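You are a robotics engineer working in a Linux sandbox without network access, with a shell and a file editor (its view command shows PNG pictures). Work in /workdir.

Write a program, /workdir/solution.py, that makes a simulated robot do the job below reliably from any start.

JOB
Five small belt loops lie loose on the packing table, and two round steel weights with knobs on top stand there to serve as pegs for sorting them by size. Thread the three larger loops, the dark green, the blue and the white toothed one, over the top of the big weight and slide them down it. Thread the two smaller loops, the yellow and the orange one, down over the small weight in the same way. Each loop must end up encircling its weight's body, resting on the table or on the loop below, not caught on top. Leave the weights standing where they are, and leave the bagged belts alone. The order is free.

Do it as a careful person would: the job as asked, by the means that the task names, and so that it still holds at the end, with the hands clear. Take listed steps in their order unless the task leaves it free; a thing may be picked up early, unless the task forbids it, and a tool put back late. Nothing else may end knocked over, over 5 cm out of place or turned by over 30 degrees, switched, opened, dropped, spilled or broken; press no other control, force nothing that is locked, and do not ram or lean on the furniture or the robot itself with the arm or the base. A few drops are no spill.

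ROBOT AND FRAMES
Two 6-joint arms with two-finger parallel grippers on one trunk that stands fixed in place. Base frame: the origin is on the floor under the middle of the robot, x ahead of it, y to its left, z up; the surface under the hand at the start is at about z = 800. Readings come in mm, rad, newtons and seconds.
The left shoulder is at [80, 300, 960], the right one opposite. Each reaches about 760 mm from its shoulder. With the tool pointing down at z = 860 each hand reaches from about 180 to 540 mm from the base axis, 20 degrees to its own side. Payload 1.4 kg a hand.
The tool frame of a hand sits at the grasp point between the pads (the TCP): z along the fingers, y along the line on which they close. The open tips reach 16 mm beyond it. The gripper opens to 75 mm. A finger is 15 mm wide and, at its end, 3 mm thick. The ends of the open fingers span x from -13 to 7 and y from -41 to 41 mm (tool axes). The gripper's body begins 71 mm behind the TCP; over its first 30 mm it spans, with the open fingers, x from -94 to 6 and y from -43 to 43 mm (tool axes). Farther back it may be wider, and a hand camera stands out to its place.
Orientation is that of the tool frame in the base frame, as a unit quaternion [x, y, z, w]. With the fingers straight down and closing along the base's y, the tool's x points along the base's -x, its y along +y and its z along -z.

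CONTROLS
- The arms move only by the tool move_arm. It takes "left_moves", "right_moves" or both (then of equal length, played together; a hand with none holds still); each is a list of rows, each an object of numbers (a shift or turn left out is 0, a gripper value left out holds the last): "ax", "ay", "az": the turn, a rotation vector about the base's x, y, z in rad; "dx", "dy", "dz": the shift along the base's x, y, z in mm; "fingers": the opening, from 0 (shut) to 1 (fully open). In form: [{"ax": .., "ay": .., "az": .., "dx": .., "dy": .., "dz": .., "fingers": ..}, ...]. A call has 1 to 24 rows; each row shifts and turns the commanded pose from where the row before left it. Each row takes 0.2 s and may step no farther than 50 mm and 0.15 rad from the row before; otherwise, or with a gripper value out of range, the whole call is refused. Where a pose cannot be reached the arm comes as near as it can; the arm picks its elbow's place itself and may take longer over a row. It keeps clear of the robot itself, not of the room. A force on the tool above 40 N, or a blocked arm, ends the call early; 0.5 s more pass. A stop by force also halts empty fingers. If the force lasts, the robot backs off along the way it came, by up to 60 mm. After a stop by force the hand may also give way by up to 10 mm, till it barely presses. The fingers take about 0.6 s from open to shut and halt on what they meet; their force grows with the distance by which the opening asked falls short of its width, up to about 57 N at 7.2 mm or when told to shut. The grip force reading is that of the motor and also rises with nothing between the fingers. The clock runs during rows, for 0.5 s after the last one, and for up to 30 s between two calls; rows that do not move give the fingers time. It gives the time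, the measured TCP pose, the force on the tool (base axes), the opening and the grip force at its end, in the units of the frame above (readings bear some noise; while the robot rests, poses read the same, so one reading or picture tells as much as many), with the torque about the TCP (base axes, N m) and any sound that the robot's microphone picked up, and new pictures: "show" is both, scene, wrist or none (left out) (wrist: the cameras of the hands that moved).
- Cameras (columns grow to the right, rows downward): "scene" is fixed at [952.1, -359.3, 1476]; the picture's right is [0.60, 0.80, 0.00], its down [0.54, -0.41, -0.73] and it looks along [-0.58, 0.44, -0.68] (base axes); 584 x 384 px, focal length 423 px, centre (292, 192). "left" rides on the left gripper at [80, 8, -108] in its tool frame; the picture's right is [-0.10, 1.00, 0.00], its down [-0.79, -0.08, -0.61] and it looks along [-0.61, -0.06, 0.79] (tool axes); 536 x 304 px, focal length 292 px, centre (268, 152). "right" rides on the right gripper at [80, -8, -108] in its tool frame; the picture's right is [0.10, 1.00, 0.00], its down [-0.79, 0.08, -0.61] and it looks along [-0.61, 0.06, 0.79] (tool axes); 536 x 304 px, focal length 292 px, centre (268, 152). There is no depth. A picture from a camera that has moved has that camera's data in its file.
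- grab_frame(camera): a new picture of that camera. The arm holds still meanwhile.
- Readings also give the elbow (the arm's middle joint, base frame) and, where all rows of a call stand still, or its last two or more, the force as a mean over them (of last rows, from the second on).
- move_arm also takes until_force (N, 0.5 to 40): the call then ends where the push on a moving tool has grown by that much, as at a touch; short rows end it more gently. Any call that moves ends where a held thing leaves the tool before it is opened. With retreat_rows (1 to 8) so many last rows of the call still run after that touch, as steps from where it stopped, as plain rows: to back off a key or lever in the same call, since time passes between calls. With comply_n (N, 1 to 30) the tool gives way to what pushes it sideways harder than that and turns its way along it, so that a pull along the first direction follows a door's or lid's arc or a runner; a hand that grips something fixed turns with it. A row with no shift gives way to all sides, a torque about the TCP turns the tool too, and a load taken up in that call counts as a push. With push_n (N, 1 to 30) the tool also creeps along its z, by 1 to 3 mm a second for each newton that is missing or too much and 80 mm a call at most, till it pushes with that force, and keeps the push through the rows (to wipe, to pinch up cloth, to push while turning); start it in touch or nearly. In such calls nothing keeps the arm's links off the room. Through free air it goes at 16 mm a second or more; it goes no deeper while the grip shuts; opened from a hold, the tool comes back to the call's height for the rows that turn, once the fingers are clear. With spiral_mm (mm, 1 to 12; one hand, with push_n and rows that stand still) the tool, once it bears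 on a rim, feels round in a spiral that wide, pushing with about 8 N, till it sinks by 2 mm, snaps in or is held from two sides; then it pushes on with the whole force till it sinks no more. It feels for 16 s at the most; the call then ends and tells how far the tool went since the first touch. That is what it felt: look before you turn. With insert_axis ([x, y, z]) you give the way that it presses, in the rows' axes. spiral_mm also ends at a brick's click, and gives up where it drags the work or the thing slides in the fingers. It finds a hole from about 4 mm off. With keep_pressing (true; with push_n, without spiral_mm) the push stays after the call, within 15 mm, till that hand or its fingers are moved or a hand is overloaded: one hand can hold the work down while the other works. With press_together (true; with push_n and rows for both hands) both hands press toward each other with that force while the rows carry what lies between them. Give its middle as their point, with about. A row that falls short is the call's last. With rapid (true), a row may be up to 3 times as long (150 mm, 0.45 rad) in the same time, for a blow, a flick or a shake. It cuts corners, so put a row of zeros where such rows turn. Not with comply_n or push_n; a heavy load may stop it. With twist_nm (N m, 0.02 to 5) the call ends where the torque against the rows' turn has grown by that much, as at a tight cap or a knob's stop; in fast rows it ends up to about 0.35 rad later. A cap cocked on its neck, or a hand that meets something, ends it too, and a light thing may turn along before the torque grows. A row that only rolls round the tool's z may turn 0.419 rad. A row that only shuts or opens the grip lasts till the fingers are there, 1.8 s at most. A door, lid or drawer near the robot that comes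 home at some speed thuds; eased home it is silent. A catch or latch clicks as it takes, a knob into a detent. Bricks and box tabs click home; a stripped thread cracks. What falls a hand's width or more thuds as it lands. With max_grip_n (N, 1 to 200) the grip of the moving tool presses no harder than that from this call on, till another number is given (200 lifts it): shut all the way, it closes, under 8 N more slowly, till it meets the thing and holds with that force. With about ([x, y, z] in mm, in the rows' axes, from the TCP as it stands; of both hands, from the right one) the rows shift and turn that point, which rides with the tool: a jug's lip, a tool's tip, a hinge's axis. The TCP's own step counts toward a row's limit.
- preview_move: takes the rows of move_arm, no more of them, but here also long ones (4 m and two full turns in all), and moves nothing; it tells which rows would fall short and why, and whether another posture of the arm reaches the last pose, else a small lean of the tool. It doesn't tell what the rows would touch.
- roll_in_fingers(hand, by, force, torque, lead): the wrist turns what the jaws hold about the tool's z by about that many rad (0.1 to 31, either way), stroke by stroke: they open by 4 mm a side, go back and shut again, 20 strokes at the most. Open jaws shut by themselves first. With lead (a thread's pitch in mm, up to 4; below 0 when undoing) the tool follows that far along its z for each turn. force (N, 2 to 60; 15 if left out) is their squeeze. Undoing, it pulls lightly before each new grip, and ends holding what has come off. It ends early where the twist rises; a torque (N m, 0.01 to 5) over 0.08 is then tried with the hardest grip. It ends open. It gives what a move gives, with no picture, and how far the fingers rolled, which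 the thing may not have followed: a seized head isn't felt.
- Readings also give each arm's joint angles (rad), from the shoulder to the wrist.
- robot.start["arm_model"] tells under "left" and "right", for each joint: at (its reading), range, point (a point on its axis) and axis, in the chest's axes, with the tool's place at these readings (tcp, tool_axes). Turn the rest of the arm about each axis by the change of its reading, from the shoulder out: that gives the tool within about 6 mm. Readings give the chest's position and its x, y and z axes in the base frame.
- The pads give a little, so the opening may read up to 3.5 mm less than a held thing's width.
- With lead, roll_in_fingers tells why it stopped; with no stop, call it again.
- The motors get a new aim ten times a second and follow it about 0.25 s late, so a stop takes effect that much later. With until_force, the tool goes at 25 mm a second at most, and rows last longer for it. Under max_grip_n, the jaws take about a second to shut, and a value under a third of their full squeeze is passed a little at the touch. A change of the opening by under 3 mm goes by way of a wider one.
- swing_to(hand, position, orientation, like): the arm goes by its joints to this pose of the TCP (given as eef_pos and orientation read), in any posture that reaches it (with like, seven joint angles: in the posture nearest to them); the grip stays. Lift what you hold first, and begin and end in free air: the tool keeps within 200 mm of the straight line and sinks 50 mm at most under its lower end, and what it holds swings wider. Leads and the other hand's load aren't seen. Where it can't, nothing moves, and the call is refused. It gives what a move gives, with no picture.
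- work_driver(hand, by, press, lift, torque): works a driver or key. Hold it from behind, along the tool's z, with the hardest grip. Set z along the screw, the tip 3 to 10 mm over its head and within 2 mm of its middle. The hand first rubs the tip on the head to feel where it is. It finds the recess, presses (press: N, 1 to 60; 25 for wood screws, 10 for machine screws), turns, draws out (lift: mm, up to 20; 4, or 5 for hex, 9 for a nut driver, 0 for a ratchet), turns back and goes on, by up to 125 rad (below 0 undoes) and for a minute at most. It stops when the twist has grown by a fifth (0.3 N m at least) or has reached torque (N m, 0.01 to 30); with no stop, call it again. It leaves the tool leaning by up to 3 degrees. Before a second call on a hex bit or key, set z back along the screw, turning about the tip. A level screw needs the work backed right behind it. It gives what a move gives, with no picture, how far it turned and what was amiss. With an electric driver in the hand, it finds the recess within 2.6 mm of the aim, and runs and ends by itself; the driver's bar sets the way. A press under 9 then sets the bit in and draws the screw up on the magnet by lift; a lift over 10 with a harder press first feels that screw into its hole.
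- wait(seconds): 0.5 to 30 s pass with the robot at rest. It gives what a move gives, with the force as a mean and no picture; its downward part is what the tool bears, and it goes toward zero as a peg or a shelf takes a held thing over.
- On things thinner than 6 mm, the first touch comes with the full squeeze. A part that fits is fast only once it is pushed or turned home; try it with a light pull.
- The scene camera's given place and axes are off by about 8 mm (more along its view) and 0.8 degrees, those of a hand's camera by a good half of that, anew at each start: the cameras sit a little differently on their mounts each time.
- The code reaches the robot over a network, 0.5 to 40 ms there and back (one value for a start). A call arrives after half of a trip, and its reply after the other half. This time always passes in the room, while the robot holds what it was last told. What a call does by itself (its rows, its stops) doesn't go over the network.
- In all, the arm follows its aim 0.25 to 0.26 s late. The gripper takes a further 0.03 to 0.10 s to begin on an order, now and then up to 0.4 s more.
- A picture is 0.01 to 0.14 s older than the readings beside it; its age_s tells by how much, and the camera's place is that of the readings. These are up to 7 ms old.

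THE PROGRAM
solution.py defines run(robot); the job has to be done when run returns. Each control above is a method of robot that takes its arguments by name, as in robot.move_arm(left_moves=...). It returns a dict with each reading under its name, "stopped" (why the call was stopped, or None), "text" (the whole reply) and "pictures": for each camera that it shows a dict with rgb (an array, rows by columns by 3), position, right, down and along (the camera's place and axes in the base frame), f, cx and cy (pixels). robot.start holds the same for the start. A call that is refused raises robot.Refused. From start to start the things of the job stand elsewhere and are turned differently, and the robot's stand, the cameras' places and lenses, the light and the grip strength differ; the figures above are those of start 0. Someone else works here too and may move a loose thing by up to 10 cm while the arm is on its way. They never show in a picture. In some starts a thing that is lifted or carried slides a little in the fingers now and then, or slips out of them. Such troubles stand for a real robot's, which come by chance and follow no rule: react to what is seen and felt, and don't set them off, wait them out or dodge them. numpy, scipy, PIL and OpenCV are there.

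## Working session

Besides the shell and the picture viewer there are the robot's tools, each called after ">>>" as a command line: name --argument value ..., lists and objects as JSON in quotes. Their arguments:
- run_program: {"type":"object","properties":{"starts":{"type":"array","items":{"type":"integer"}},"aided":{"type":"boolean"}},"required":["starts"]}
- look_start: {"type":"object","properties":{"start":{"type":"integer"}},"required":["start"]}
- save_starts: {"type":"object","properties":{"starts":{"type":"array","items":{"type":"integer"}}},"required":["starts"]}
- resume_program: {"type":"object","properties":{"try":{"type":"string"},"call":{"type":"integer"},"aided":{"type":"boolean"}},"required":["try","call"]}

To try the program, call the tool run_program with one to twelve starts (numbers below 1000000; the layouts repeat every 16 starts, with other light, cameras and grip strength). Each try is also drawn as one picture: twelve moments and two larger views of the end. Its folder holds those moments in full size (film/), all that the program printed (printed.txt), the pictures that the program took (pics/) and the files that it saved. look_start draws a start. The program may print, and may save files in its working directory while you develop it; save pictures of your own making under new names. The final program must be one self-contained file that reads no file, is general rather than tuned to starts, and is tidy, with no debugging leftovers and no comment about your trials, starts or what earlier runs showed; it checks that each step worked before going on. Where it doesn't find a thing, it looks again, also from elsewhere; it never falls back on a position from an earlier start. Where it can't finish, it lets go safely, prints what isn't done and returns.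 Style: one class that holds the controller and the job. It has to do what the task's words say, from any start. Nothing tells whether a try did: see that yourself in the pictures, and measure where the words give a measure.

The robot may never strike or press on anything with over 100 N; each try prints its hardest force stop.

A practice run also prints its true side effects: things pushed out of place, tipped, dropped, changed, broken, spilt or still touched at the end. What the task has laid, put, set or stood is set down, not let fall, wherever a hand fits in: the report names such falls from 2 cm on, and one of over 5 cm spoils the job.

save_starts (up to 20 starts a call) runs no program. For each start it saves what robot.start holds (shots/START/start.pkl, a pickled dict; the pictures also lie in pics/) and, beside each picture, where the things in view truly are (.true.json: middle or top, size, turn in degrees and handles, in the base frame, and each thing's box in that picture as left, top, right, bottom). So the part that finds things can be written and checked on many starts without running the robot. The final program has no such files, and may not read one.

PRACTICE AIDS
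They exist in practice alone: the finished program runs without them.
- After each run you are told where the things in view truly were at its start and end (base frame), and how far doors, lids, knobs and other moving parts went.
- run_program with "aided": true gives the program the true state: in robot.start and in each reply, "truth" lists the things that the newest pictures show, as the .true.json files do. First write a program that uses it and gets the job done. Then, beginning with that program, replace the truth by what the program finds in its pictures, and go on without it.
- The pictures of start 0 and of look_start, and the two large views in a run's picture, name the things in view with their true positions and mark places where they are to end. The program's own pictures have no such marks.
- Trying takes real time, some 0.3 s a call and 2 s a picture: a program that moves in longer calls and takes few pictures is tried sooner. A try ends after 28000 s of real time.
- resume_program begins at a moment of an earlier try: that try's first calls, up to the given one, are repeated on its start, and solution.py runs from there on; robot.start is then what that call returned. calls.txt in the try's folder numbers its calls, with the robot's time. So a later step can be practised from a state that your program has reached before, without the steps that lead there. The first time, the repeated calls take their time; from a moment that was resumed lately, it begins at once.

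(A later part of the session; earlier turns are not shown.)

>>> run_program --starts '[48,50,53,55,56,59,60]' --aided true

```text
start 48: the program ran to its end; ended at 214 s after 112 calls; force stops 0; side effects: green loop tipped; small flat belt tipped; picture: runs/027_start48/film.png
truly, at the start (base frame, mm): 60 mm flat belt middle [412.0, 70.0, 806.0], turned -34.0 degrees; check weight middle [592.0, 124.0, 819.0], turned -86.0 degrees; 54 mm flat belt middle [496.0, 207.0, 804.0], turned 77.0 degrees; 90 mm timing belt middle [438.0, -44.0, 808.0], turned 93.0 degrees; check weight middle [528.0, 51.0, 833.0], turned 10.0 degrees; 90 mm flat belt middle [429.0, -193.0, 808.0], turned -157.0 degrees; green belt middle [611.0, -147.0, 806.0], turned 49.0 degrees; packing list middle [790.0, 280.0, 800.0], its own corners [[736.0, 163.0, 800.0], [918.0, 268.0, 801.0], [844.0, 397.0, 800.0], [662.0, 292.0, 800.0]], 100% lying open
truly, at the end (base frame, mm): 60 mm flat belt middle [411.0, 70.0, 806.0], turned -34.0 degrees; check weight middle [592.0, 124.0, 819.0], turned -86.0 degrees; 54 mm flat belt middle [590.0, 140.0, 823.0], turned 53.0 degrees; 90 mm timing belt middle [438.0, -44.0, 808.0], turned 93.0 degrees; check weight middle [528.0, 51.0, 833.0], turned 10.0 degrees; 90 mm flat belt middle [429.0, -193.0, 808.0], turned -157.0 degrees; green belt middle [526.0, 52.0, 850.0], turned 80.0 degrees
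staged orange 24
Setback: the orange loop is no longer in the fingers.
Setback: the orange loop or its goal is out of reach.
Setback: the orange loop or its goal is out of reach.
Setback: the orange loop or its goal is out of reach.
Setback: the orange loop or its goal is out of reach.
Setback: the orange loop or its goal is out of reach.
Setback: the orange loop or its goal is out of reach.
Setback: the orange loop or its goal is out of reach.
Setback: the orange loop or its goal is out of reach.
Setback: the orange loop or its goal is out of reach.
staged green 30
Setback: the green loop is no longer in the fingers.
['green']

start 50: the program ran to its end; ended at 256 s after 160 calls; force stops 0; side effects: green loop tipped; small flat belt tipped; picture: runs/027_start50/film.png
truly, at the start (base frame, mm): 60 mm flat belt middle [427.0, 34.0, 806.0], turned 92.0 degrees; check weight middle [504.0, 163.0, 819.0], turned -102.0 degrees; 54 mm flat belt middle [396.0, 230.0, 804.0], turned -111.0 degrees; 90 mm timing belt middle [444.0, -66.0, 808.0], turned 154.0 degrees; check weight middle [565.0, -44.0, 833.0], turned -178.0 degrees; 90 mm flat belt middle [414.0, -203.0, 808.0], turned -35.0 degrees; green belt middle [566.0, -146.0, 806.0], turned 33.0 degrees; packing list middle [790.0, 280.0, 800.0], its own corners [[736.0, 163.0, 800.0], [918.0, 268.0, 801.0], [844.0, 397.0, 800.0], [662.0, 292.0, 800.0]], 100% lying open
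truly, at the end (base frame, mm): 60 mm flat belt middle [427.0, 34.0, 806.0], turned 92.0 degrees; check weight middle [504.0, 163.0, 819.0], turned -102.0 degrees; 54 mm flat belt middle [495.0, 164.0, 825.0], turned -167.0 degrees; 90 mm timing belt middle [444.0, -66.0, 808.0], turned 154.0 degrees; check weight middle [565.0, -44.0, 833.0], turned -178.0 degrees; 90 mm flat belt middle [414.0, -203.0, 808.0], turned -35.0 degrees; green belt middle [567.0, -43.0, 850.0], turned 94.0 degrees
staged orange 13
Setback: the orange loop is no longer in the fingers.
Setback: the orange loop or its goal is out of reach.
Setback: the orange loop or its goal is out of reach.
Setback: the orange loop or its goal is out of reach.
Setback: the orange loop or its goal is out of reach.
Setback: the orange loop or its goal is out of reach.
Setback: the orange loop or its goal is out of reach.
Setback: the orange loop or its goal is out of reach.
Setback: the orange loop or its goal is out of reach.
Setback: the orange loop or its goal is out of reach.
staged green 51
Setback: the green loop is no longer in the fingers.
Setback: the green loop caught on the big weight.
Setback: the green loop caught on the big weight.
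Setback: the green loop caught on the big weight.
Setback: the green loop caught on the big weight.
['green']

start 53: the program ran to its end; ended at 374 s after 196 calls; force stops 0; side effects: weight tipped; weight was pushed out of place; picture: runs/027_start53/film.png
truly, at the start (base frame, mm): 60 mm flat belt middle [463.0, 91.0, 806.0], turned 177.0 degrees; check weight middle [564.0, 226.0, 819.0], turned -21.0 degrees; 54 mm flat belt middle [498.0, 348.0, 804.0], turned -107.0 degrees; 90 mm timing belt middle [446.0, -28.0, 808.0], turned 41.0 degrees; check weight middle [567.0, 16.0, 833.0], turned -90.0 degrees; 90 mm flat belt middle [470.0, -159.0, 808.0], turned 30.0 degrees; green belt middle [630.0, -181.0, 806.0], turned -83.0 degrees
truly, at the end (base frame, mm): 60 mm flat belt middle [485.0, 242.0, 806.0], turned 111.0 degrees; check weight middle [485.0, 238.0, 817.0], turned -9.0 degrees; 54 mm flat belt middle [498.0, 348.0, 804.0], turned -107.0 degrees; 90 mm timing belt middle [561.0, 16.0, 808.0], turned 69.0 degrees; check weight middle [568.0, 16.0, 833.0], turned -89.0 degrees; 90 mm flat belt middle [470.0, -159.0, 808.0], turned 30.0 degrees; green belt middle [630.0, -181.0, 806.0], turned -83.0 degrees
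staged white 36
Setback: the white loop is no longer in the fingers.
staged yellow 32
Setback: the yellow loop is no longer in the fingers.
Setback: the small weight is not where it was.
Setback: not found: small.
Setback: the fingers came down on something at the yellow loop.
Setback: the fingers came down on something at the yellow loop.
Setback: the fingers came down on something at the yellow loop.
Setback: the fingers came down on something at the yellow loop.
Setback: the fingers came down on something at the yellow loop.
Setback: the fingers came down on something at the yellow loop.
Setback: the fingers came down on something at the yellow loop.
['white']

start 55: the program ran to its end; ended at 166 s after 102 calls; force stops 0; side effects: green loop tipped; small flat belt tipped; picture: runs/027_start55/film.png
truly, at the start (base frame, mm): 60 mm flat belt middle [383.0, 90.0, 806.0], turned -113.0 degrees; check weight middle [466.0, 110.0, 819.0], turned 90.0 degrees; 54 mm flat belt middle [377.0, 322.0, 804.0], turned -71.0 degrees; 90 mm timing belt middle [412.0, -68.0, 808.0], turned 127.0 degrees; check weight middle [545.0, -40.0, 833.0], turned 98.0 degrees; 90 mm flat belt middle [432.0, -205.0, 808.0], turned 87.0 degrees; green belt middle [658.0, -166.0, 806.0], turned -148.0 degrees; packing list middle [740.0, 280.0, 800.0], its own corners [[686.0, 163.0, 800.0], [868.0, 268.0, 801.0], [794.0, 397.0, 800.0], [612.0, 292.0, 800.0]], 100% lying open; bag of belts middle [701.0, -562.0, 890.0], turned 93.0 degrees
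truly, at the end (base frame, mm): 60 mm flat belt middle [383.0, 90.0, 806.0], turned -113.0 degrees; check weight middle [466.0, 107.0, 819.0], turned 90.0 degrees; 54 mm flat belt middle [463.0, 110.0, 804.0], turned 137.0 degrees; 90 mm timing belt middle [412.0, -68.0, 808.0], turned 127.0 degrees; check weight middle [545.0, -40.0, 833.0], turned 98.0 degrees; 90 mm flat belt middle [432.0, -205.0, 808.0], turned 87.0 degrees; green belt middle [544.0, -41.0, 850.0], turned -49.0 degrees
staged orange 25
Setback: the orange loop is no longer in the fingers.
staged green 51
Setback: the green loop is no longer in the fingers.
['orange', 'green']

start 56: the program ran to its end; ended at 123 s after 68 calls; force stops 0; side effects: small flat belt tipped; picture: runs/027_start56/film.png
truly, at the start (base frame, mm): 60 mm flat belt middle [355.0, 78.0, 806.0], turned -78.0 degrees; check weight middle [449.0, 201.0, 819.0], turned 158.0 degrees; 54 mm flat belt middle [350.0, 309.0, 804.0], turned 123.0 degrees; 90 mm timing belt middle [326.0, -44.0, 808.0], turned 122.0 degrees; check weight middle [466.0, -48.0, 833.0], turned -63.0 degrees; 90 mm flat belt middle [400.0, -160.0, 808.0], turned 90.0 degrees; green belt middle [541.0, -226.0, 806.0], turned 143.0 degrees; packing list middle [740.0, 330.0, 800.0], its own corners [[686.0, 213.0, 800.0], [868.0, 318.0, 801.0], [794.0, 447.0, 800.0], [612.0, 342.0, 800.0]], 100% lying open; bag of belts middle [701.0, -512.0, 890.0], turned 93.0 degrees
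truly, at the end (base frame, mm): 60 mm flat belt middle [453.0, 198.0, 806.0], turned -78.0 degrees; check weight middle [449.0, 201.0, 819.0], turned 158.0 degrees; 54 mm flat belt middle [350.0, 309.0, 804.0], turned 123.0 degrees; 90 mm timing belt middle [326.0, -44.0, 808.0], turned 122.0 degrees; check weight middle [466.0, -48.0, 833.0], turned -63.0 degrees; 90 mm flat belt middle [458.0, -62.0, 840.0], turned 26.0 degrees; green belt middle [541.0, -226.0, 806.0], turned 143.0 degrees
staged blue 44
Setback: the blue loop is no longer in the fingers.
Setback: the blue loop or its goal is out of reach.
Setback: the blue loop or its goal is out of reach.
Setback: the blue loop or its goal is out of reach.
Setback: the blue loop or its goal is out of reach.
Setback: the blue loop or its goal is out of reach.
Setback: the blue loop or its goal is out of reach.
Setback: the blue loop or its goal is out of reach.
Setback: the blue loop or its goal is out of reach.
Setback: the blue loop or its goal is out of reach.
staged yellow 8
Setback: the yellow loop is no longer in the fingers.
['yellow']

start 59: the program ran to its end; ended at 161 s after 83 calls; force stops 0; side effects: none; picture: runs/027_start59/film.png
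truly, at the start (base frame, mm): 60 mm flat belt middle [334.0, 149.0, 806.0], turned -54.0 degrees; check weight middle [470.0, 253.0, 819.0], turned 36.0 degrees; 54 mm flat belt middle [390.0, 338.0, 804.0], turned -66.0 degrees; 90 mm timing belt middle [343.0, -37.0, 808.0], turned -168.0 degrees; check weight middle [467.0, 68.0, 833.0], turned -40.0 degrees; 90 mm flat belt middle [384.0, -155.0, 808.0], turned 118.0 degrees; green belt middle [614.0, -95.0, 806.0], turned -160.0 degrees; packing list middle [740.0, 330.0, 800.0], its own corners [[686.0, 213.0, 800.0], [868.0, 318.0, 801.0], [794.0, 447.0, 800.0], [612.0, 342.0, 800.0]], 100% lying open; bag of belts middle [701.0, -512.0, 890.0], turned 93.0 degrees
truly, at the end (base frame, mm): 60 mm flat belt middle [467.0, 256.0, 806.0], turned -33.0 degrees; check weight middle [470.0, 253.0, 819.0], turned 36.0 degrees; 54 mm flat belt middle [390.0, 338.0, 804.0], turned -66.0 degrees; 90 mm timing belt middle [461.0, 68.0, 808.0], turned 164.0 degrees; check weight middle [467.0, 68.0, 833.0], turned -40.0 degrees; 90 mm flat belt middle [384.0, -155.0, 808.0], turned 118.0 degrees; green belt middle [614.0, -95.0, 806.0], turned -160.0 degrees
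staged white 23
Setback: the white loop is no longer in the fingers.
Setback: the white loop is not seen in the fingers.
staged yellow 21
Setback: the yellow loop is no longer in the fingers.
['white', 'yellow']

start 60: the program ran to its end; ended at 138 s after 74 calls; force stops 0; side effects: none; picture: runs/027_start60/film.png
truly, at the start (base frame, mm): 60 mm flat belt middle [406.0, 80.0, 806.0], turned -41.0 degrees; check weight middle [532.0, 142.0, 819.0], turned 9.0 degrees; 54 mm flat belt middle [471.0, 231.0, 804.0], turned 46.0 degrees; 90 mm timing belt middle [379.0, -34.0, 808.0], turned -73.0 degrees; check weight middle [527.0, 33.0, 833.0], turned 150.0 degrees; 90 mm flat belt middle [459.0, -182.0, 808.0], turned 23.0 degrees; green belt middle [602.0, -149.0, 806.0], turned 97.0 degrees; packing list middle [740.0, 280.0, 800.0], its own corners [[686.0, 163.0, 800.0], [868.0, 268.0, 801.0], [794.0, 397.0, 800.0], [612.0, 292.0, 800.0]], 100% lying open; bag of belts middle [701.0, -562.0, 890.0], turned 93.0 degrees; roll of clear tape middle [640.0, 660.0, 830.0], turned 90.0 degrees
truly, at the end (base frame, mm): 60 mm flat belt middle [406.0, 80.0, 806.0], turned -41.0 degrees; check weight middle [535.0, 148.0, 819.0], turned 10.0 degrees; 54 mm flat belt middle [532.0, 145.0, 804.0], turned 163.0 degrees; 90 mm timing belt middle [379.0, -34.0, 808.0], turned -73.0 degrees; check weight middle [527.0, 33.0, 833.0], turned 150.0 degrees; 90 mm flat belt middle [530.0, 31.0, 808.0], turned 17.0 degrees; green belt middle [602.0, -149.0, 806.0], turned 97.0 degrees
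staged blue 17
Setback: the blue loop is no longer in the fingers.
staged orange 28
Setback: the orange loop is no longer in the fingers.
['blue', 'orange']
```

```bash
cd /workdir && wc -l src/*.py solution.py && for s in 48 50 56; do echo == $s; awk '/STAGED/{on=1;n=0} on&&n++<14' runs/027_start$s/trace.txt | grep -v -E " move |grip" | sed 's/  */ /g' | cut -c1-150 | head -10; done; echo == 53; awk '/STAGED SLIP yellow/{on=1} on&&n++<60' runs/027_start53/trace.txt | grep -v "match" | sed 's/  */ /g' | cut -c1-160 | head -40
```

```text
   144 src/a_head.py
   294 src/b_vision.py
   134 src/c_arm.py
   469 src/d_job.py
     4 src/z_tail.py
  1127 solution.py
  2172 total
== 48
 20 36.5 STAGED SLIP orange 24.408641859480095
 21 37.4 SETBACK the orange loop is no longer in the fingers
 24 42.1 TRUTH orange [508.0, 55.0, 885.0] -> [590.0, 140.0, 823.0] tilt 64
 24 42.1 discover v7 None orange False False [590.0, 140.0, 823.0] 64
 26 46.7 fix [ 5.3 1.7 -3.5] [2.8 2.5 0. ]
 26 46.7 fix [ 6.7 2. -2.5] [2.7 2.4 0. ]
 26 46.7 discover v8 left orange [600.2 134.8 817.8] 62 [590.0, 140.0, 823.0] 64
 28 50.9 match v9 orange 0.71 [0.5 2.7 1. ] [-0.2 -0. 0. ] n 116 sp 10.1
 28 50.9 fix [ 6.3 -1. -3.4] [2.9 2.4 0. ]
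 28 50.9 match v9 big 0.75 [ 2.6 -0.3 0.1] [0. 0. 0.] n 233 sp 15.0
== 50
 19 32.9 STAGED SLIP orange 13.489662089958921
 20 34.1 SETBACK the orange loop is no longer in the fingers
 23 39.4 TRUTH orange [502.0, 240.0, 894.0] -> [495.0, 164.0, 825.0] tilt 58
 23 39.4 discover v7 None orange False False [495.0, 164.0, 825.0] 58
 25 43.2 fix [ -0.9 -13.7 6.1] [-2.5 0.2 0. ]
 25 43.2 discover v8 left orange [497.2 145.4 826.5] 55 [495.0, 164.0, 825.0] 58
 27 48.3 match v9 orange 0.82 [-0.6 1. 1. ] [ 0.1 -0. 0. ] n 118 sp 10.3
 27 48.3 fix [ -0.2 -14.6 5.1] [-2.6 0.3 0. ]
 27 48.3 match v9 yellow 0.86 [-3.3 0.3 9.9] [-1.5 0.4 -0. ] n 119 sp 15.0
 27 48.3 match v9 small 0.71 [-0.3 0.3 -0.1] [-0. 0.1 -0. ] n 219 sp 15.0
== 56
 19 35.2 STAGED SLIP blue 44.428300441044456
 20 36.4 SETBACK the blue loop is no longer in the fingers
 22 39.1 TRUTH blue [404.0, 15.0, 900.0] -> [458.0, -62.0, 840.0] tilt 56
 22 39.1 discover v7 None blue False False [458.0, -62.0, 840.0] 56
 24 45.3 fix [16.5 -9.7 0.7] [ 0.2 -1.4 -0. ]
 24 45.3 fix [21.9 -7.8 1. ] [ 0.3 -1.3 -0. ]
 24 45.3 discover v8 right blue [481.5 -60.9 836.7] 56 [458.0, -62.0, 840.0] 56
 26 50.5 match v9 blue 0.73 [ 1. -1.7 0.2] [-0.1 -0.1 -0. ] n 118 sp 10.1
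 26 50.5 fix [21. -6.3 0.9] [ 0.5 -1.2 -0. ]
 26 50.5 match v9 big 0.76 [4.8 2. 0.6] [ 0.2 0.2 -0. ] n 172 sp 15.0
== 53
 63 123.2 STAGED SLIP yellow 32.11418552024163
 64 124.1 SETBACK the yellow loop is no longer in the fingers
 65 125.5 move l [549.1 259.5 905.3] lean 17 hd 0 miss [ 0.5 -0.3 1.3] rot 0.3 F [-0.1, 0.0, -3.1] op 0.0 
 66 128.2 move l [300. 380. 950.] lean 0 hd 17 miss [ 1.8 -0.5 -2.3] rot 0.3 F [3.9, 0.8, 1.9] op 0.0 
 67 128.2 TRUTH yellow [501.0, 147.0, 897.0] -> [550.0, 231.0, 824.0] tilt 51
 67 128.2 discover v19 None yellow False False [550.0, 231.0, 824.0] 51
 68 132.5 move l [520.8 51.1 923.4] lean 18 hd -28 miss [-0.6 0.1 -2.6] rot 0.4 F [-7.3, 3.6, -1.7] op 75.0 
 69 133.2 fix [15.1 -0.3 -1.9] [-0.4 0.3 -0. ]
 69 133.2 discover v20 left yellow False False [550.0, 231.0, 824.0] 51
 70 136.0 move l [532.6 231.9 922.6] lean 6 hd -8 miss [-1. -1.9 -3.2] rot 0.4 F [2.4, -1.1, 0.9] op 75.0 
 71 136.7 fix [12.7 -2. -0.6] [-1. -0.1 -0. ]
 71 136.7 fix [14.7 -0.5 0.8] [-1.1 -0.1 -0. ]
 71 136.7 discover v21 left yellow [567.9 228.5 820.2] 49 [550.0, 231.0, 824.0] 51
 72 141.4 move l [535.1 233.1 902.6] lean 6 hd -8 miss [ 0.4 -0.6 3. ] rot 0.7 F [-7.0, 0.6, -1.4] op 75.0 
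 73 142.2 fix [14.4 0.7 0.7] [-1.1 -0.1 -0. ]
 73 142.2 CHOOSE yellow None left lean 18 nu 30 excess 131
 74 147.8 move l [550.2 228.5 927.8] lean 54 hd 55 miss [1. 0.2 0.3] rot 0.3 F [4.4, 0.0, -0.3] op 29.4 
 75 149.7 move l [550.2 228.5 867. ] lean 54 hd 55 miss [ 1.2 -0.9 1.3] rot 0.6 F [-0.6, -0.2, 2.9] op 29.4 
 76 150.4 fix [12.3 -0.4 2.3] [0.3 2.4 0. ]
 77 152.1 move l [550.2 228.5 867. ] lean 54 hd 55 miss [0.8 0.5 1. ] rot 0.2 F [0.3, -0.5, 1.8] op 29.4 
 78 153.7 move l [565.5 222.3 852.5] lean 54 hd 55 miss [ 0.2 -1.8 -0.3] rot 0.3 F [-3.6, 2.0, 2.0] op 29.4 T
 79 159.4 grip 0.0 -> 7.0
 80 161.8 move l [567.7 222.6 941.1] lean 54 hd 55 miss [ 8.4 -0.9 18.3] rot 3.5 F [-1.0, 0.7, -5.3] op 7.0 
 81 162.9 move l [559.3 223.5 939.9] lean 51 hd 56 miss [ 7.6 -0.9 13.9] rot 2.6 F [-0.2, 0.5, -4.3] op 7.0 
 82 167.1 move l [534.9 297.4 907.2] lean 18 hd -8 miss [ 0.1 -0.4 5.1] rot 0.2 F [-4.4, 0.0, -3.2] op 7.0 
 83 167.8 TRUTH small [564.0, 226.0, 819.0] -> [528.0, 316.0, 876.0] tilt 88
 83 167.8 discover v24 left small False False [528.0, 316.0, 876.0] 88
 84 167.8 discover v25 None small False False [528.0, 316.0, 876.0] 88
 85 172.9 move l [534.8 297.8 918.8] lean 18 hd -8 miss [1.1 0.2 4.6] rot 0.6 F [-0.2, 0.8, -3.9] op 7.0 
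 86 174.3 move l [470.4 319.2 943.4] lean 30 hd -8 miss [ 6.4 -1.1 4.9] rot 1.4 F [5.9, -0.4, -0.9] op 7.0 
 87 175.0 TRUTH small [528.0, 316.0, 876.0] -> [461.0, 335.0, 913.0] tilt 88
 87 175.0 discover v26 left small False False [461.0, 335.0, 913.0] 88
 88 175.0 discover v27 None small False False [461.0, 335.0, 913.0] 88
 89 179.9 move l [518. 312.3 914. ] lean 30 hd -8 miss [ 5. -1.7 2.5] rot 1.2 F [-4.6, -0.6, -2.6] op 7.0 
 90 180.7 TRUTH small [461.0, 335.0, 913.0] -> [509.0, 331.0, 886.0] tilt 88
 90 180.7 discover v28 left small False False [509.0, 331.0, 886.0] 88
 91 180.7 discover v29 None small False False [510.0, 331.0, 886.0] 88
 91 180.7 SETBACK the small weight is not where it was
 93 185.6 move l [464.2 223.6 910.8] lean 29 hd -10 miss [ 5.5 -0.3 3.2] rot 0.9 F [4.7, 0.0, -3.1] op 7.0 
 94 187.6 move l [464.2 223.6 839.8] lean 29 hd -10 miss [ 1.2 -0.6 -1.3] rot 0.2 F [-1.3, -1.4, 3.4] op 7.0 
```

View /workdir/runs/027_start53/film.png

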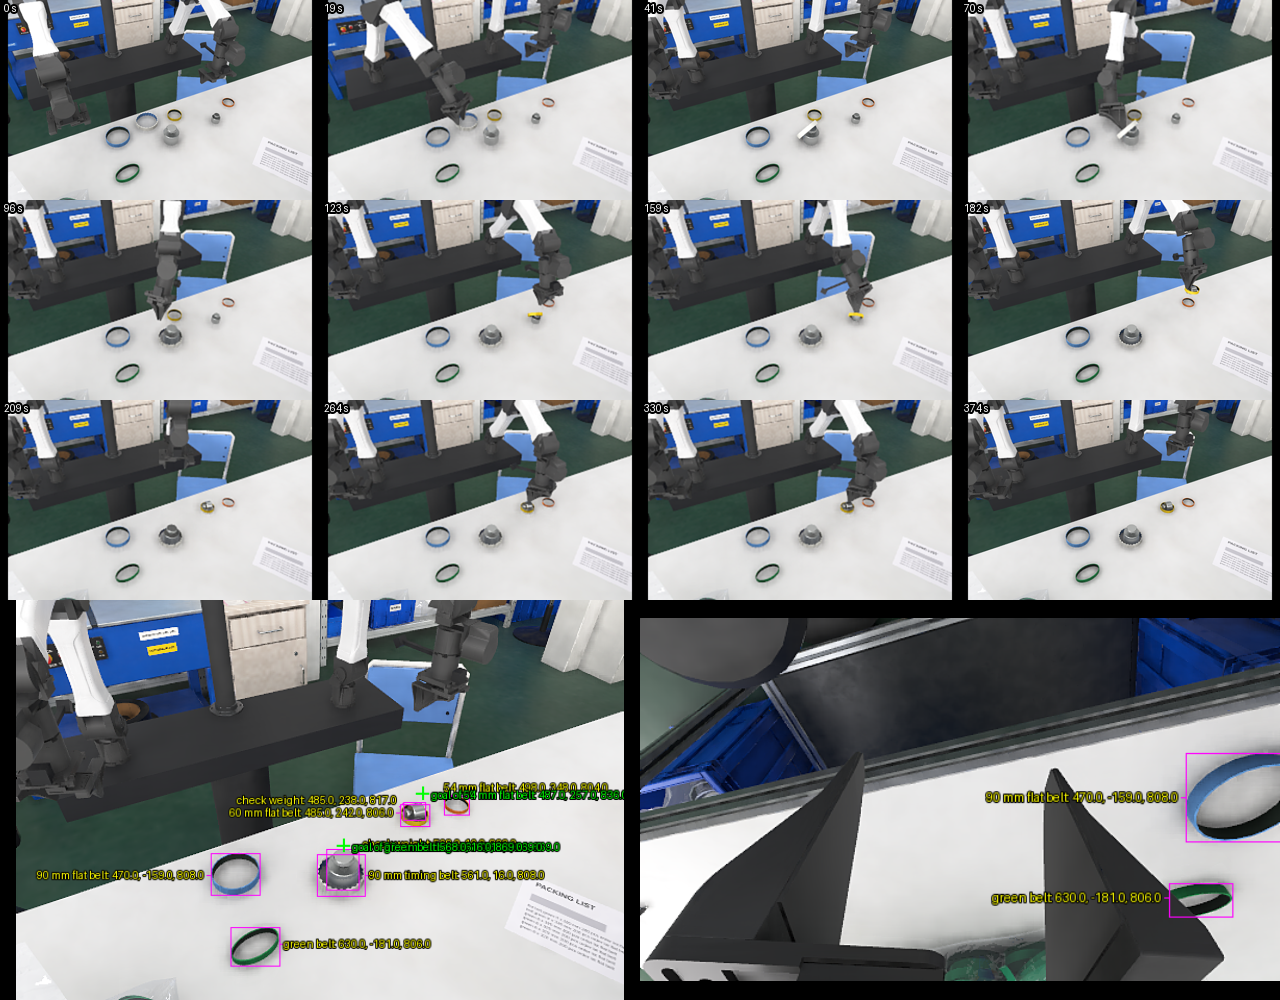

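```bash
cd /workdir; ls; wc -l src/*.py; cat src/a_head.py src/b_vision.py
```

```text
__pycache__
dev
pics
runs
shots
solution.py
src
start0
view
  144 src/a_head.py
  294 src/b_vision.py
  134 src/c_arm.py
  469 src/d_job.py
    4 src/z_tail.py
 1045 total
"""Sort five belt loops onto two check weights.

Each loop is pinched by its wall, carried over its weight and lowered under
the hand camera, which sees loop and weight together. Lengths are in mm, poses
are 4 x 4 matrices, and a thing's frame lies in the middle of its underside.
"""
import cv2
import numpy as np
from numpy.linalg import inv, norm
from scipy.spatial.transform import Rotation

TABLE = 800.0
HANDS = {"left": 1, "right": -1}

# The loops in the order of work: outer half axes, height, wall thickness, how much of the
# visible hole is not to be counted on, hue in degrees, and the weight that each goes on.
LOOPS = {
    "blue": dict(axes=(45, 45), height=15.5, wall=2.3, sag=5.7, hue=212, weight="big"),
    "white": dict(axes=(45, 45), height=16.0, wall=3.7, sag=5.2, hue=215, weight="big"),
    "orange": dict(axes=(27, 27), height=7.6, wall=2.3, sag=3.3, hue=22, weight="small"),
    "yellow": dict(axes=(30, 30), height=11.8, wall=2.3, sag=3.7, hue=48, weight="small"),
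    "green": dict(axes=(41.5, 24.7), height=12.6, wall=2.3, sag=0.7, hue=140, weight="big"),
}
# Radius and height of the rims of a weight: foot, shoulder, neck and knob.
RIMS = np.array([(28.9, 1.5), (28.9, 42.4), (27.3, 44.1), (11.2, 44.6), (11.2, 57.2),
                 (18.7, 57.3), (18.7, 64.3), (17.0, 66.0)])
WEIGHTS = {name: dict(axes=(28.9 * scale,) * 2, height=66 * scale, shoulder=44.1 * scale,
                      knob=18.7 * scale, rims=RIMS * scale)
           for name, scale in (("big", 1.0), ("small", 0.585))}
THINGS = {**LOOPS, **WEIGHTS}

UP = np.array([0.0, 0.0, 1.0])
DOWN = np.diag([-1.0, 1.0, -1.0, 1.0])
TIP = np.array([7.0, 0.0, 16.0])    # the corner of the fingertips that is lowest when the tool leans
PAD = np.array([1.0, 0.0, 12.0])    # the point of the pads that takes a loop's wall
DEPTH = 8.0                         # how far the fingertips reach down the wall
GAPE = 30.0                         # opening with which the fingers straddle a wall
EASE = 5.0                          # by how much they open to let go
OPEN = 75.0
TRAVEL = TABLE + 86                 # height at which the tool and its load pass over everything
LEANS = np.radians([0, 6, 12, 18, 24, 30, 35, 40, 44, 47])
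REACH = 740.0                       # distance from a shoulder up to which things are looked for
NEVER = 1000.0                      # cost of what cannot be done
PATIENCE = 10                       # setbacks after which a loop is given up
STEPS = 90                          # steps after which the job is given up

JOINTS = [0, 1, 3, 4, 5, 6]
# How far a joint's command runs ahead of it against friction, turning up and down; a first guess.
LEAD = np.array([[2.5, 13, 8, 5, 4, 4.5], [-2.5, -17, -8, -6, -4, -4.5]]) / 1000


def rigid(shift=(0, 0, 0), turn=(0, 0, 0)):
    """Pose, or stack of poses, from shifts and rotation vectors."""
    shift, turn = np.broadcast_arrays(np.array(shift, float), np.array(turn, float))
    pose = np.tile(np.eye(4), shift.shape[:-1] + (1, 1))
    matrices = Rotation.from_rotvec(np.array(turn).reshape(-1, 3)).as_matrix()
    pose[..., :3, :3] = matrices.reshape(shift.shape + (3,))
    pose[..., :3, 3] = shift
    return pose


def offset(pose, origin):
    """Shift and rotation vector, in base axes, that lead from origin to pose."""
    turn = pose[..., :3, :3] @ origin[..., :3, :3].swapaxes(-1, -2)
    turn = Rotation.from_matrix(turn.reshape(-1, 3, 3)).as_rotvec().reshape(turn.shape[:-1])
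    return np.concatenate([pose[..., :3, 3] - origin[..., :3, 3], turn], axis=-1)


def displaced(pose, change):
    """The pose shifted and turned about its own origin: the inverse of offset."""
    change = np.asarray(change, float)
    result = rigid(turn=change[..., 3:]) @ pose
    result[..., :3, 3] = pose[..., :3, 3] + change[..., :3]
    return result


def apply(pose, points):
    return points @ pose[..., :3, :3].swapaxes(-1, -2) + pose[..., None, :3, 3]


def flat(spot, yaw=0.0, height=0.0):
    """Level pose, or stack of poses, over a spot of the table."""
    shift = np.array(spot, float)[..., [0, 1, 1]] * (1, 1, 0) + np.multiply.outer(TABLE + height, UP)
    return rigid(shift, np.multiply.outer(yaw, UP))


def leaning(lean):
    """Tool poses whose fingers point down and, by these angles, along x."""
    return rigid(turn=np.multiply.outer(lean, (0, -1, 0))) @ DOWN


def heading(pose):
    """The angle of a pose about the vertical; for a tool, the way that it leans."""
    return np.arctan2(-pose[..., 0, 1], pose[..., 1, 1])


def tilt(pose):
    return np.arccos(np.minimum(np.abs(pose[..., 2, 2]), 1))


def nearer(spot):
    return "left" if spot[1] > 0 else "right"


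def lattice(*coordinates):
    return np.stack(np.meshgrid(*coordinates, indexing="ij"), axis=-1).reshape(-1, len(coordinates))


def ramp(value, low, high):
    return np.clip((value - low) / (high - low), 0, 1)


def sample(image, pixels):
    """Bilinear samples of an image at a two-dimensional array of (column, row) pairs."""
    return cv2.remap(image, pixels.astype(np.float32), None, cv2.INTER_LINEAR)


class Setback(Exception):
    """A step did not work out; the message tells how."""


class LoopSorter:
    """The controller of both arms and the job."""

    def __init__(self, robot):
        self.robot, self.start, self.reading = robot, robot.start, robot.start
        self.random = np.random.default_rng(0)
        self.command = {hand: self.measured(hand) for hand in HANDS}
        self.lead = {hand: LEAD.copy() for hand in HANDS}
        self.fix = {hand: np.zeros(6) for hand in HANDS}    # from the tool as read to the tool as seen
        self.doubt = dict.fromkeys(HANDS, 16.0)             # how far off that still may be
        self.seats = {hand: [] for hand in HANDS}           # measured places of the camera on the tool
        self.parked = set()
        self.place = {}                                     # pose of each thing that has been found
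        self.stand = {}                                     # where each weight was last seen from close by
        self.refuted = []                                   # things, and places where a close look missed them
        self.threaded = []
        self.held = None                                    # name of the loop in the fingers
        self.holder = None
        self.grasp = None                                   # its pose in the tool's frame
        self.attempts = 0                                   # tries at threading that are left to this grip
        self.moves = dict.fromkeys(LOOPS, 0)                # how often each loop was set aside
        self.setbacks = dict.fromkeys(LOOPS, 0)

    # ---------------------------------------------------------------- shapes

    @staticmethod
    def distance(name, points):
        """Rough signed distance from points, in a thing's frame, to that thing."""
        thing = THINGS[name]
        x, y, z = np.moveaxis(points, -1, 0)
        if name in WEIGHTS:
            beside = np.hypot(x, y) - np.interp(z, thing["rims"][:, 1], thing["rims"][:, 0])
            over_body = np.maximum(np.hypot(x, y) - thing["axes"][0], z - thing["shoulder"])
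            beside = np.where(z > thing["shoulder"], np.minimum(beside, over_body), beside)
        else:
            a, b = thing["axes"]
            scale = np.hypot(x / a, y / b) + 1e-9
            outside = (scale - 1) * scale / (np.hypot(x / a ** 2, y / b ** 2) + 1e-9 / b)
            beside = np.maximum(outside, -outside - thing["wall"])
        return np.maximum(beside, np.maximum(z - thing["height"], -z))

    @staticmethod
    def thickness(up):
        """Thickness of a finger at this distance from its end."""
        return 3 + 0.4 * up + 0.3 * np.maximum(up - 20, 0)

    def hull(self, opening, whole=True):
        """Points on the fingers and, if whole, on the gripper's body and camera; tool frame."""
        up, along, side, depth = lattice(np.arange(0, 70, 4.0), np.linspace(0, 1, 5), (-1, 1), (0, 1)).T
        fingers = np.c_[TIP[0] - along * (15 + 0.8 * up),
                        side * (opening / 2 + depth * self.thickness(up)), TIP[2] - up]
        body = lattice(np.linspace(-94, 6, 4), np.linspace(-45, 45, 4), (-71, -105, -140))
        camera = lattice((35, 65, 98), (-28, 0, 28), (-100, -125))
        return np.r_[fingers, body, camera] if whole else fingers

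    @staticmethod
    def rim(name, inset=0.0):
        """Points round a loop's underside, in its frame."""
        angle = np.radians(np.arange(0, 360, 10))
        return np.c_[np.c_[np.cos(angle), np.sin(angle)] * np.subtract(LOOPS[name]["axes"], inset), 0 * angle]

    @staticmethod
    def contour(name, eye):
        """Edge points of a thing seen from eye, in its frame.

        Rows hold the point, a point farther along the edge, a point on the edge's coloured
        side, and the cue that marks this side: 0 none, 1 the hue, 2 the hue or the dark lining.
        """
        thing = THINGS[name]
        a, b = thing["axes"]

        def at(angle, inset, z):
            return np.c_[(a - inset) * np.cos(angle), (b - inset) * np.sin(angle), z + 0 * angle]

        if name in WEIGHTS:
            rims = [(a - r, z, 0, 0, (0, 0)) for r, z in thing["rims"]]
            flank, flank_cue = thing["rims"][1, 1], 0
        else:
            flank, wall = thing["height"], thing["wall"]
            if name == "white":
                inset, cues, flank_cue = wall, [(0, -1), (-1, 0), (0, 1), (-1, 1)], 0
            else:
                inset, cues, flank_cue = wall / 2, [(1, -1), (-1, 2), (1, -1), (-1, 2)], 1
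            rims = [(d, z, inset, abs(z - 1.2), cue) for (d, z), cue in
                    zip([(0, 0), (0, flank), (wall, flank), (wall, 0)], cues)]
        rows = []
        for inset, z, marked_inset, marked_z, (near_cue, far_cue) in rims:
            count = int(np.clip(60 * (a - inset) / a, 24, 60))
            angle = (np.arange(count) + 0.5) * 2 * np.pi / count
            point, ahead = at(angle, inset, z), at(angle + 0.02, inset, z)
            cue = np.where(np.cross(ahead - point, eye - point)[:, 2] < 0, near_cue, far_cue)
            rows.append(np.c_[point, ahead, at(angle, marked_inset, marked_z), cue][cue >= 0])
        half = np.arccos(min(1, 1 / np.hypot(eye[0] / a, eye[1] / b)))
        z = np.linspace(0.15, 0.85, max(2, int(8 * flank / a))) * flank
        for side in (-half, half):
            angle = np.arctan2(eye[1] / b, eye[0] / a) + side + 0 * z
            rows.append(np.c_[at(angle, 0, z), at(angle, 0, z + 1), at(angle, 1, z), flank_cue + 0 * z])
        return np.vstack(rows)

    # ---------------------------------------------------------------- seeing

    def view(self, picture, hand=None):
        """A picture in the table's white, with the best known pose of its camera."""
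        rgb = picture["rgb"].astype(np.float32)
        grey = rgb.mean(axis=2)
        plain = (np.ptp(rgb, axis=2) < 0.2 * (grey + 20)) & (grey >= np.percentile(grey, 55))
        image = cv2.GaussianBlur(rgb / np.median(rgb[plain], axis=0), (0, 0), 0.7)
        pose = rigid(picture["position"])
        axes = np.c_[picture["right"], picture["down"], picture["along"]]
        pose[:3, :3] = Rotation.from_matrix(axes).as_matrix()
        view = dict(image=image, hsv=cv2.cvtColor(image, cv2.COLOR_RGB2HSV), pose=pose, hand=hand,
                    f=picture["f"], centre=np.array([picture["cx"], picture["cy"]]) - 0.5,
                    near=pose[2, 3] < TABLE + 300)
        if hand:
            view["pose"] = inv(self.measured(hand)) @ pose
            self.align(view)
            view["tool"] = self.tool(hand)
            view["pose"] = view["tool"] @ view["pose"]
        return view

    def align(self, view):
        """Correct a hand camera's place, in the tool's frame, by the tips of the open fingers."""
        opening, seats = self.opening(view["hand"]), self.seats[view["hand"]]
        if opening > OPEN - 5:
            tips = TIP - 2.4 * UP + np.outer((-1, 1), (0, opening / 2 + 1.5, 0))
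            pixels = self.project(view, tips)[:, None] + lattice(*[np.arange(-25, 25.1, 0.5)] * 2)
            dark, arc = ramp(view["hsv"][..., 2], 0.7, 0.3), np.radians(np.arange(0, 181, 30))
            within, around = (np.mean([sample(dark, pixels + step) for step in steps], axis=0) for steps in
                              ([(0, 1), (0, 3), (0, 6)], np.c_[5 * np.cos(arc), -3 * np.sin(arc)]))
            rays = (pixels[(0, 1), (within - around).argmax(axis=1)] - view["centre"]) / view["f"]
            planes = np.vstack([np.c_[np.eye(2), -ray] for ray in rays]) @ view["pose"][:3, :3].T
            seat, misfit = np.linalg.lstsq(planes, (planes * tips.repeat(2, axis=0)).sum(axis=1), None)[:2]
            if (within - around).max(axis=1).min() > 0.85 and misfit.sum() < 1:
                seats.append(seat)
        if seats:
            view["pose"][:3, 3] = np.median(seats, axis=0)

    @staticmethod
    def project(view, points):
        local = apply(inv(view["pose"]), points)
        return view["f"] * local[..., :2] / np.maximum(local[..., 2:], 1) + view["centre"]

    @staticmethod
    def cues(view, name):
        """Two maps: where the picture has the thing's hue, and where that or a dark lining."""
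        if name not in view:
            hue, saturation, value = cv2.split(view["hsv"])
            tint = 0 * hue
            if name in LOOPS:
                away = np.abs((hue - LOOPS[name]["hue"] + 180) % 360 - 180)
                pale, dim = 0.15 if view["near"] else 0.07, 0.04 if name == "white" else 0.1
                tint = ramp(saturation, pale, 2.3 * pale) * ramp(value, dim, 2 * dim) * ramp(away, 24, 12)
            view[name] = np.dstack([tint, np.maximum(tint, ramp(value, 0.42, 0.25))])
        return view[name]

    def outline(self, view, name, pose, occlusion=True):
        """Visible edge points of a thing: base points, pixels, outward normals and cues."""
        eye = view["pose"][:3, 3]
        rows = self.contour(name, apply(inv(pose), eye[None])[0])
        points, ahead, marked = (apply(pose, rows[:, i:i + 3]) for i in (0, 3, 6))
        pixels = self.project(view, points)
        normals = (self.project(view, ahead) - pixels)[:, ::-1] * (1, -1)
        normals /= norm(normals, axis=1, keepdims=True) + 1e-9
        normals[((self.project(view, marked) - pixels) * normals).sum(axis=1) > 0] *= -1
        toward = (eye - points) / norm(eye - points, axis=1, keepdims=True)
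        rays = points[:, None] + toward[:, None] * np.arange(1.5, 110, 0.9)[:, None]
        seen = self.distance(name, apply(inv(pose), rays)).min(axis=1) > -0.3
        if occlusion:
            size = view["image"].shape[1::-1]
            seen &= ((pixels > 4) & (pixels < np.subtract(size, 5))).all(axis=1)
            rays = points[:, None] + toward[:, None] * np.arange(1.5, 190, 2)[:, None]
            for other, place in self.place.items():
                if other != name and norm(rays[:, ::4] - place[:3, 3], axis=2).min() < 75:
                    seen &= self.distance(other, apply(inv(place), rays)).min(axis=1) > 0.6
        if occlusion and view["hand"]:
            rays = eye - toward[:, None] * np.minimum(
                np.arange(30, 160, 2.0), norm(eye - points, axis=1)[:, None])[..., None]
            x, y, z = np.moveaxis(apply(inv(view["tool"]), rays), -1, 0)
            up, out = TIP[2] + 3 - z, np.abs(y) - self.opening(view["hand"]) / 2
            finger = (out > -3) & (out < self.thickness(up) + 2) | (up > 80)
            seen &= ~(finger & (up > 0) & (x < TIP[0] + 3) & (x > -8 - up)).any(axis=1)
        return points[seen], pixels[seen], normals[seen], rows[seen, 9].astype(int)

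    def edges(self, view, name, pixels, normals, cue, reach):
        """For each outline point, the offset to the fitting edge within reach, and its weight."""
        steps = np.arange(-reach - 2.5, reach + 2.6, 0.5)
        lines = pixels[:, None] + normals[:, None] * steps[:, None]
        across = 1.5 * (normals[:, ::-1] * (1, -1))[:, None]
        colour, mark = (sum(sample(image, lines + side * across) for side in (-1, 0, 1)) / 3
                        for image in (view["image"], self.cues(view, name)))
        each, steps = np.arange(len(pixels)), steps[5:-5]
        mark = mark[each, :, np.maximum(cue - 1, 0)]
        rise = np.maximum(mark[:, :-10], mark[:, 3:-7]) - mark[:, 10:]
        gate = np.where(cue[:, None] > 0, ramp(rise, 0.15, 0.65), 1)
        trend = colour[:, 8:] - colour[:, :-8]
        trend /= np.sqrt(3) * norm(trend, axis=2, keepdims=True) + 1e-6
        slope = np.maximum(((colour[:, 5:-3] - colour[:, 3:-5]) * trend).sum(axis=2), 0)
        before, middle, after = slope[:, :-2], slope[:, 1:-1], slope[:, 2:]
        strength = np.where(cue[:, None] > 0, middle, np.sqrt(np.minimum(middle, 0.08)))
        merit = gate * strength * (middle > before) * (middle >= after) * np.exp(-(steps / reach) ** 2)
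        best = each, merit.argmax(axis=1)
        bend = np.minimum(before[best] - 2 * middle[best] + after[best], -1e-9)
        shift = steps[best[1]] + np.clip(0.25 * (before[best] - after[best]) / bend, -0.5, 0.5)
        weight = np.where(cue > 0, ramp(middle[best], 0.015, 0.055), ramp(middle[best], 0.005, 0.02))
        return shift, weight * gate[best] * (merit[best] > 0)

    def refine(self, view, name, pose, prior, spread, reaches):
        """Pull a thing's outline onto the edges; gives the pose and the share that fits."""
        for reach in reaches:
            points, pixels, normals, cue = self.outline(view, name, pose)
            if len(points) < 30:
                return pose, 0.0
            shift, weight = self.edges(view, name, pixels, normals, cue, reach)
            trust = weight * np.where(cue > 0, 1, 0.6)
            pull = np.stack([((self.project(view, points + 0.1 * axis) - pixels) * normals).sum(axis=1)
                             for axis in np.eye(3)], axis=1) / 0.1
            jacobian = np.c_[pull, np.cross(points - pose[:3, 3], pull)]
            change = np.zeros(6)
            for _ in range(8):
                rest = shift - jacobian @ change
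                weighted = jacobian.T * trust / (1 + (rest / (0.4 * reach)) ** 2)
                change = np.linalg.solve(weighted @ jacobian + np.diag(spread ** -2),
                                         weighted @ shift - offset(pose, prior) / spread ** 2)
            pose = displaced(pose, change)
        slack = np.where((name == "white") & (cue > 0), 2.0, 1.2)
        return pose, float((weight * np.exp(-(rest / slack) ** 2)).sum() / (len(points) + 10))

    def search(self, view, name, prior, spread):
        """The few shifts of the prior pose at which the outline runs best along edges."""
        points, _, normals, cue = self.outline(view, name, prior, occlusion=False)
        if name in LOOPS:
            points, normals = points[cue > 0], normals[cue > 0]
        if len(points) < 10:
            return []
        pixel = norm(prior[:3, 3] - view["pose"][:3, 3]) / view["f"]
        tint, lined = cv2.split(self.cues(view, name))
        if name in LOOPS:
            blur = float(np.clip(1.5 / pixel, 1, 3))
            nearby = cv2.dilate(tint, np.ones((int(20 / pixel) + 1,) * 2))
            field = cv2.GaussianBlur(tint if name == "white" else lined * nearby, (0, 0), blur)
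        else:
            field = view["image"].mean(axis=2)
        slopes = np.dstack([cv2.Sobel(field, -1, 1, 0), cv2.Sobel(field, -1, 0, 1)]) / 8
        if name in WEIGHTS:
            foreign = np.maximum(lined, ramp(view["hsv"][..., 1], 0.2, 0.35))
            slopes *= 1 - cv2.dilate(foreign, np.ones((5, 5)))[..., None]
        shifts = self.random.standard_normal((6000, 3)) * spread[:3]
        slopes = sample(slopes, self.project(view, points + shifts[:, None]))
        along = (slopes * normals).sum(axis=2)
        if name in LOOPS:
            score = np.clip(-5 * blur * along, 0, 1).mean(axis=1)
        else:
            score = (along ** 2 / ((slopes ** 2).sum(axis=2) + 0.008 ** 2)).mean(axis=1)
        score -= 0.005 * ((shifts / spread[:3]) ** 2).sum(axis=1)
        centres, found = self.project(view, prior[:3, 3] + shifts), []
        for _ in range(3):
            best = score.argmax()
            found.append(rigid(shifts[best]) @ prior)
            score[norm(centres - centres[best], axis=1) < 4] = -np.inf
        return found

    def match(self, view, name, prior, spread):
        """Best pose of a thing near the prior one, and the share of its outline that fits."""
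        spread, ray = np.array(spread, float), prior[:3, 3] - view["pose"][:3, 3]
        reaches = (3, 2, 2, 1.5) if name in WEIGHTS or norm(ray) > 1.2 * view["f"] else (12, 8, 5, 3, 2, 1.5)

        def best(poses):
            fits = [self.refine(view, name, pose, prior, spread, reaches) for pose in poses]
            return max(fits, key=lambda fit: fit[1] - 0.003 * norm(offset(fit[0], prior) / spread) ** 2)

        pose, share = best([prior] + self.search(view, name, prior, spread))
        if name == "white" and view["near"]:
            return best(rigid(np.outer((0, -12, -6, 6, 12), ray / norm(ray))) @ pose)
        return pose, share

    def bare(self, view):
        """Map of where the picture shows nothing but table."""
        _, saturation, value = cv2.split(view["hsv"])
        return ramp(saturation, 0.25, 0.12) * ramp(value, 0.45, 0.65)

    def taken(self, name, spots):
        """Whether these spots were ruled out, or hold another thing that could pass for this one."""
        alike = [(other, place) for other, place in self.place.items() if other not in (name, self.held)
                 and (name in WEIGHTS and other not in self.threaded or {name, other} == {"white", "blue"})]
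        alike += [(other, place) for other, place in self.refuted if other == name]
        return sum((norm(spots[..., :2] - place[:2, 3], axis=-1) < THINGS[other]["axes"][0] + 10)
                   & (spots[..., 2] < place[2, 3] + 9) for other, place in alike) > np.zeros(spots.shape[:-1])

    def candidates(self, view, name):
        """The spots of the table that have most of a thing's colour, the likeliest first."""
        thing, cell = THINGS[name], 4.0
        grid = np.stack(np.meshgrid(np.arange(180, 880, cell), np.arange(-560, 560, cell),
                                    [TABLE]), axis=-1)[:, :, 0]
        pixels = self.project(view, grid + UP * thing["height"] / 2)
        bare = sample(self.bare(view), pixels)
        if name in LOOPS:
            likeness = sample(self.cues(view, name), pixels)[..., 0]
        else:
            _, saturation, value = cv2.split(sample(view["hsv"], pixels))
            level = cv2.morphologyEx(value, cv2.MORPH_CLOSE, np.ones((35, 35)))
            likeness = ramp(value / (level + 1e-3), 0.92, 0.7) * ramp(value, 0.25, 0.4)
            likeness *= ramp(saturation, 0.25, 0.12)
        size = thing["axes"][0] / cell
        inside = sample(np.ones_like(view["hsv"][..., 0]), pixels)
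        around = (cv2.GaussianBlur(bare, (0, 0), size + 4)
                  / (cv2.GaussianBlur(inside, (0, 0), size + 4) + 1e-3))
        score = cv2.GaussianBlur(likeness, (0, 0), 0.8 * size) * ramp(around, 0.5, 0.8)
        score[self.taken(name, grid) | (np.hypot(grid[..., 0] - 80, np.abs(grid[..., 1]) - 300) > REACH)] = 0
        if view["hand"]:
            score[norm(grid - view["pose"][:3, 3], axis=-1) > 430] = 0
        if name in self.stand:
            score[norm(grid - self.stand[name], axis=-1) > 130] = 0
        spots, floor = [], max(0.01, 0.25 * score.max())
        while score.max() > floor:
            spots.append(grid.reshape(-1, 3)[score.argmax()])
            score[norm(grid - spots[-1], axis=-1) < thing["axes"][0] + 20] = 0
        return spots
```

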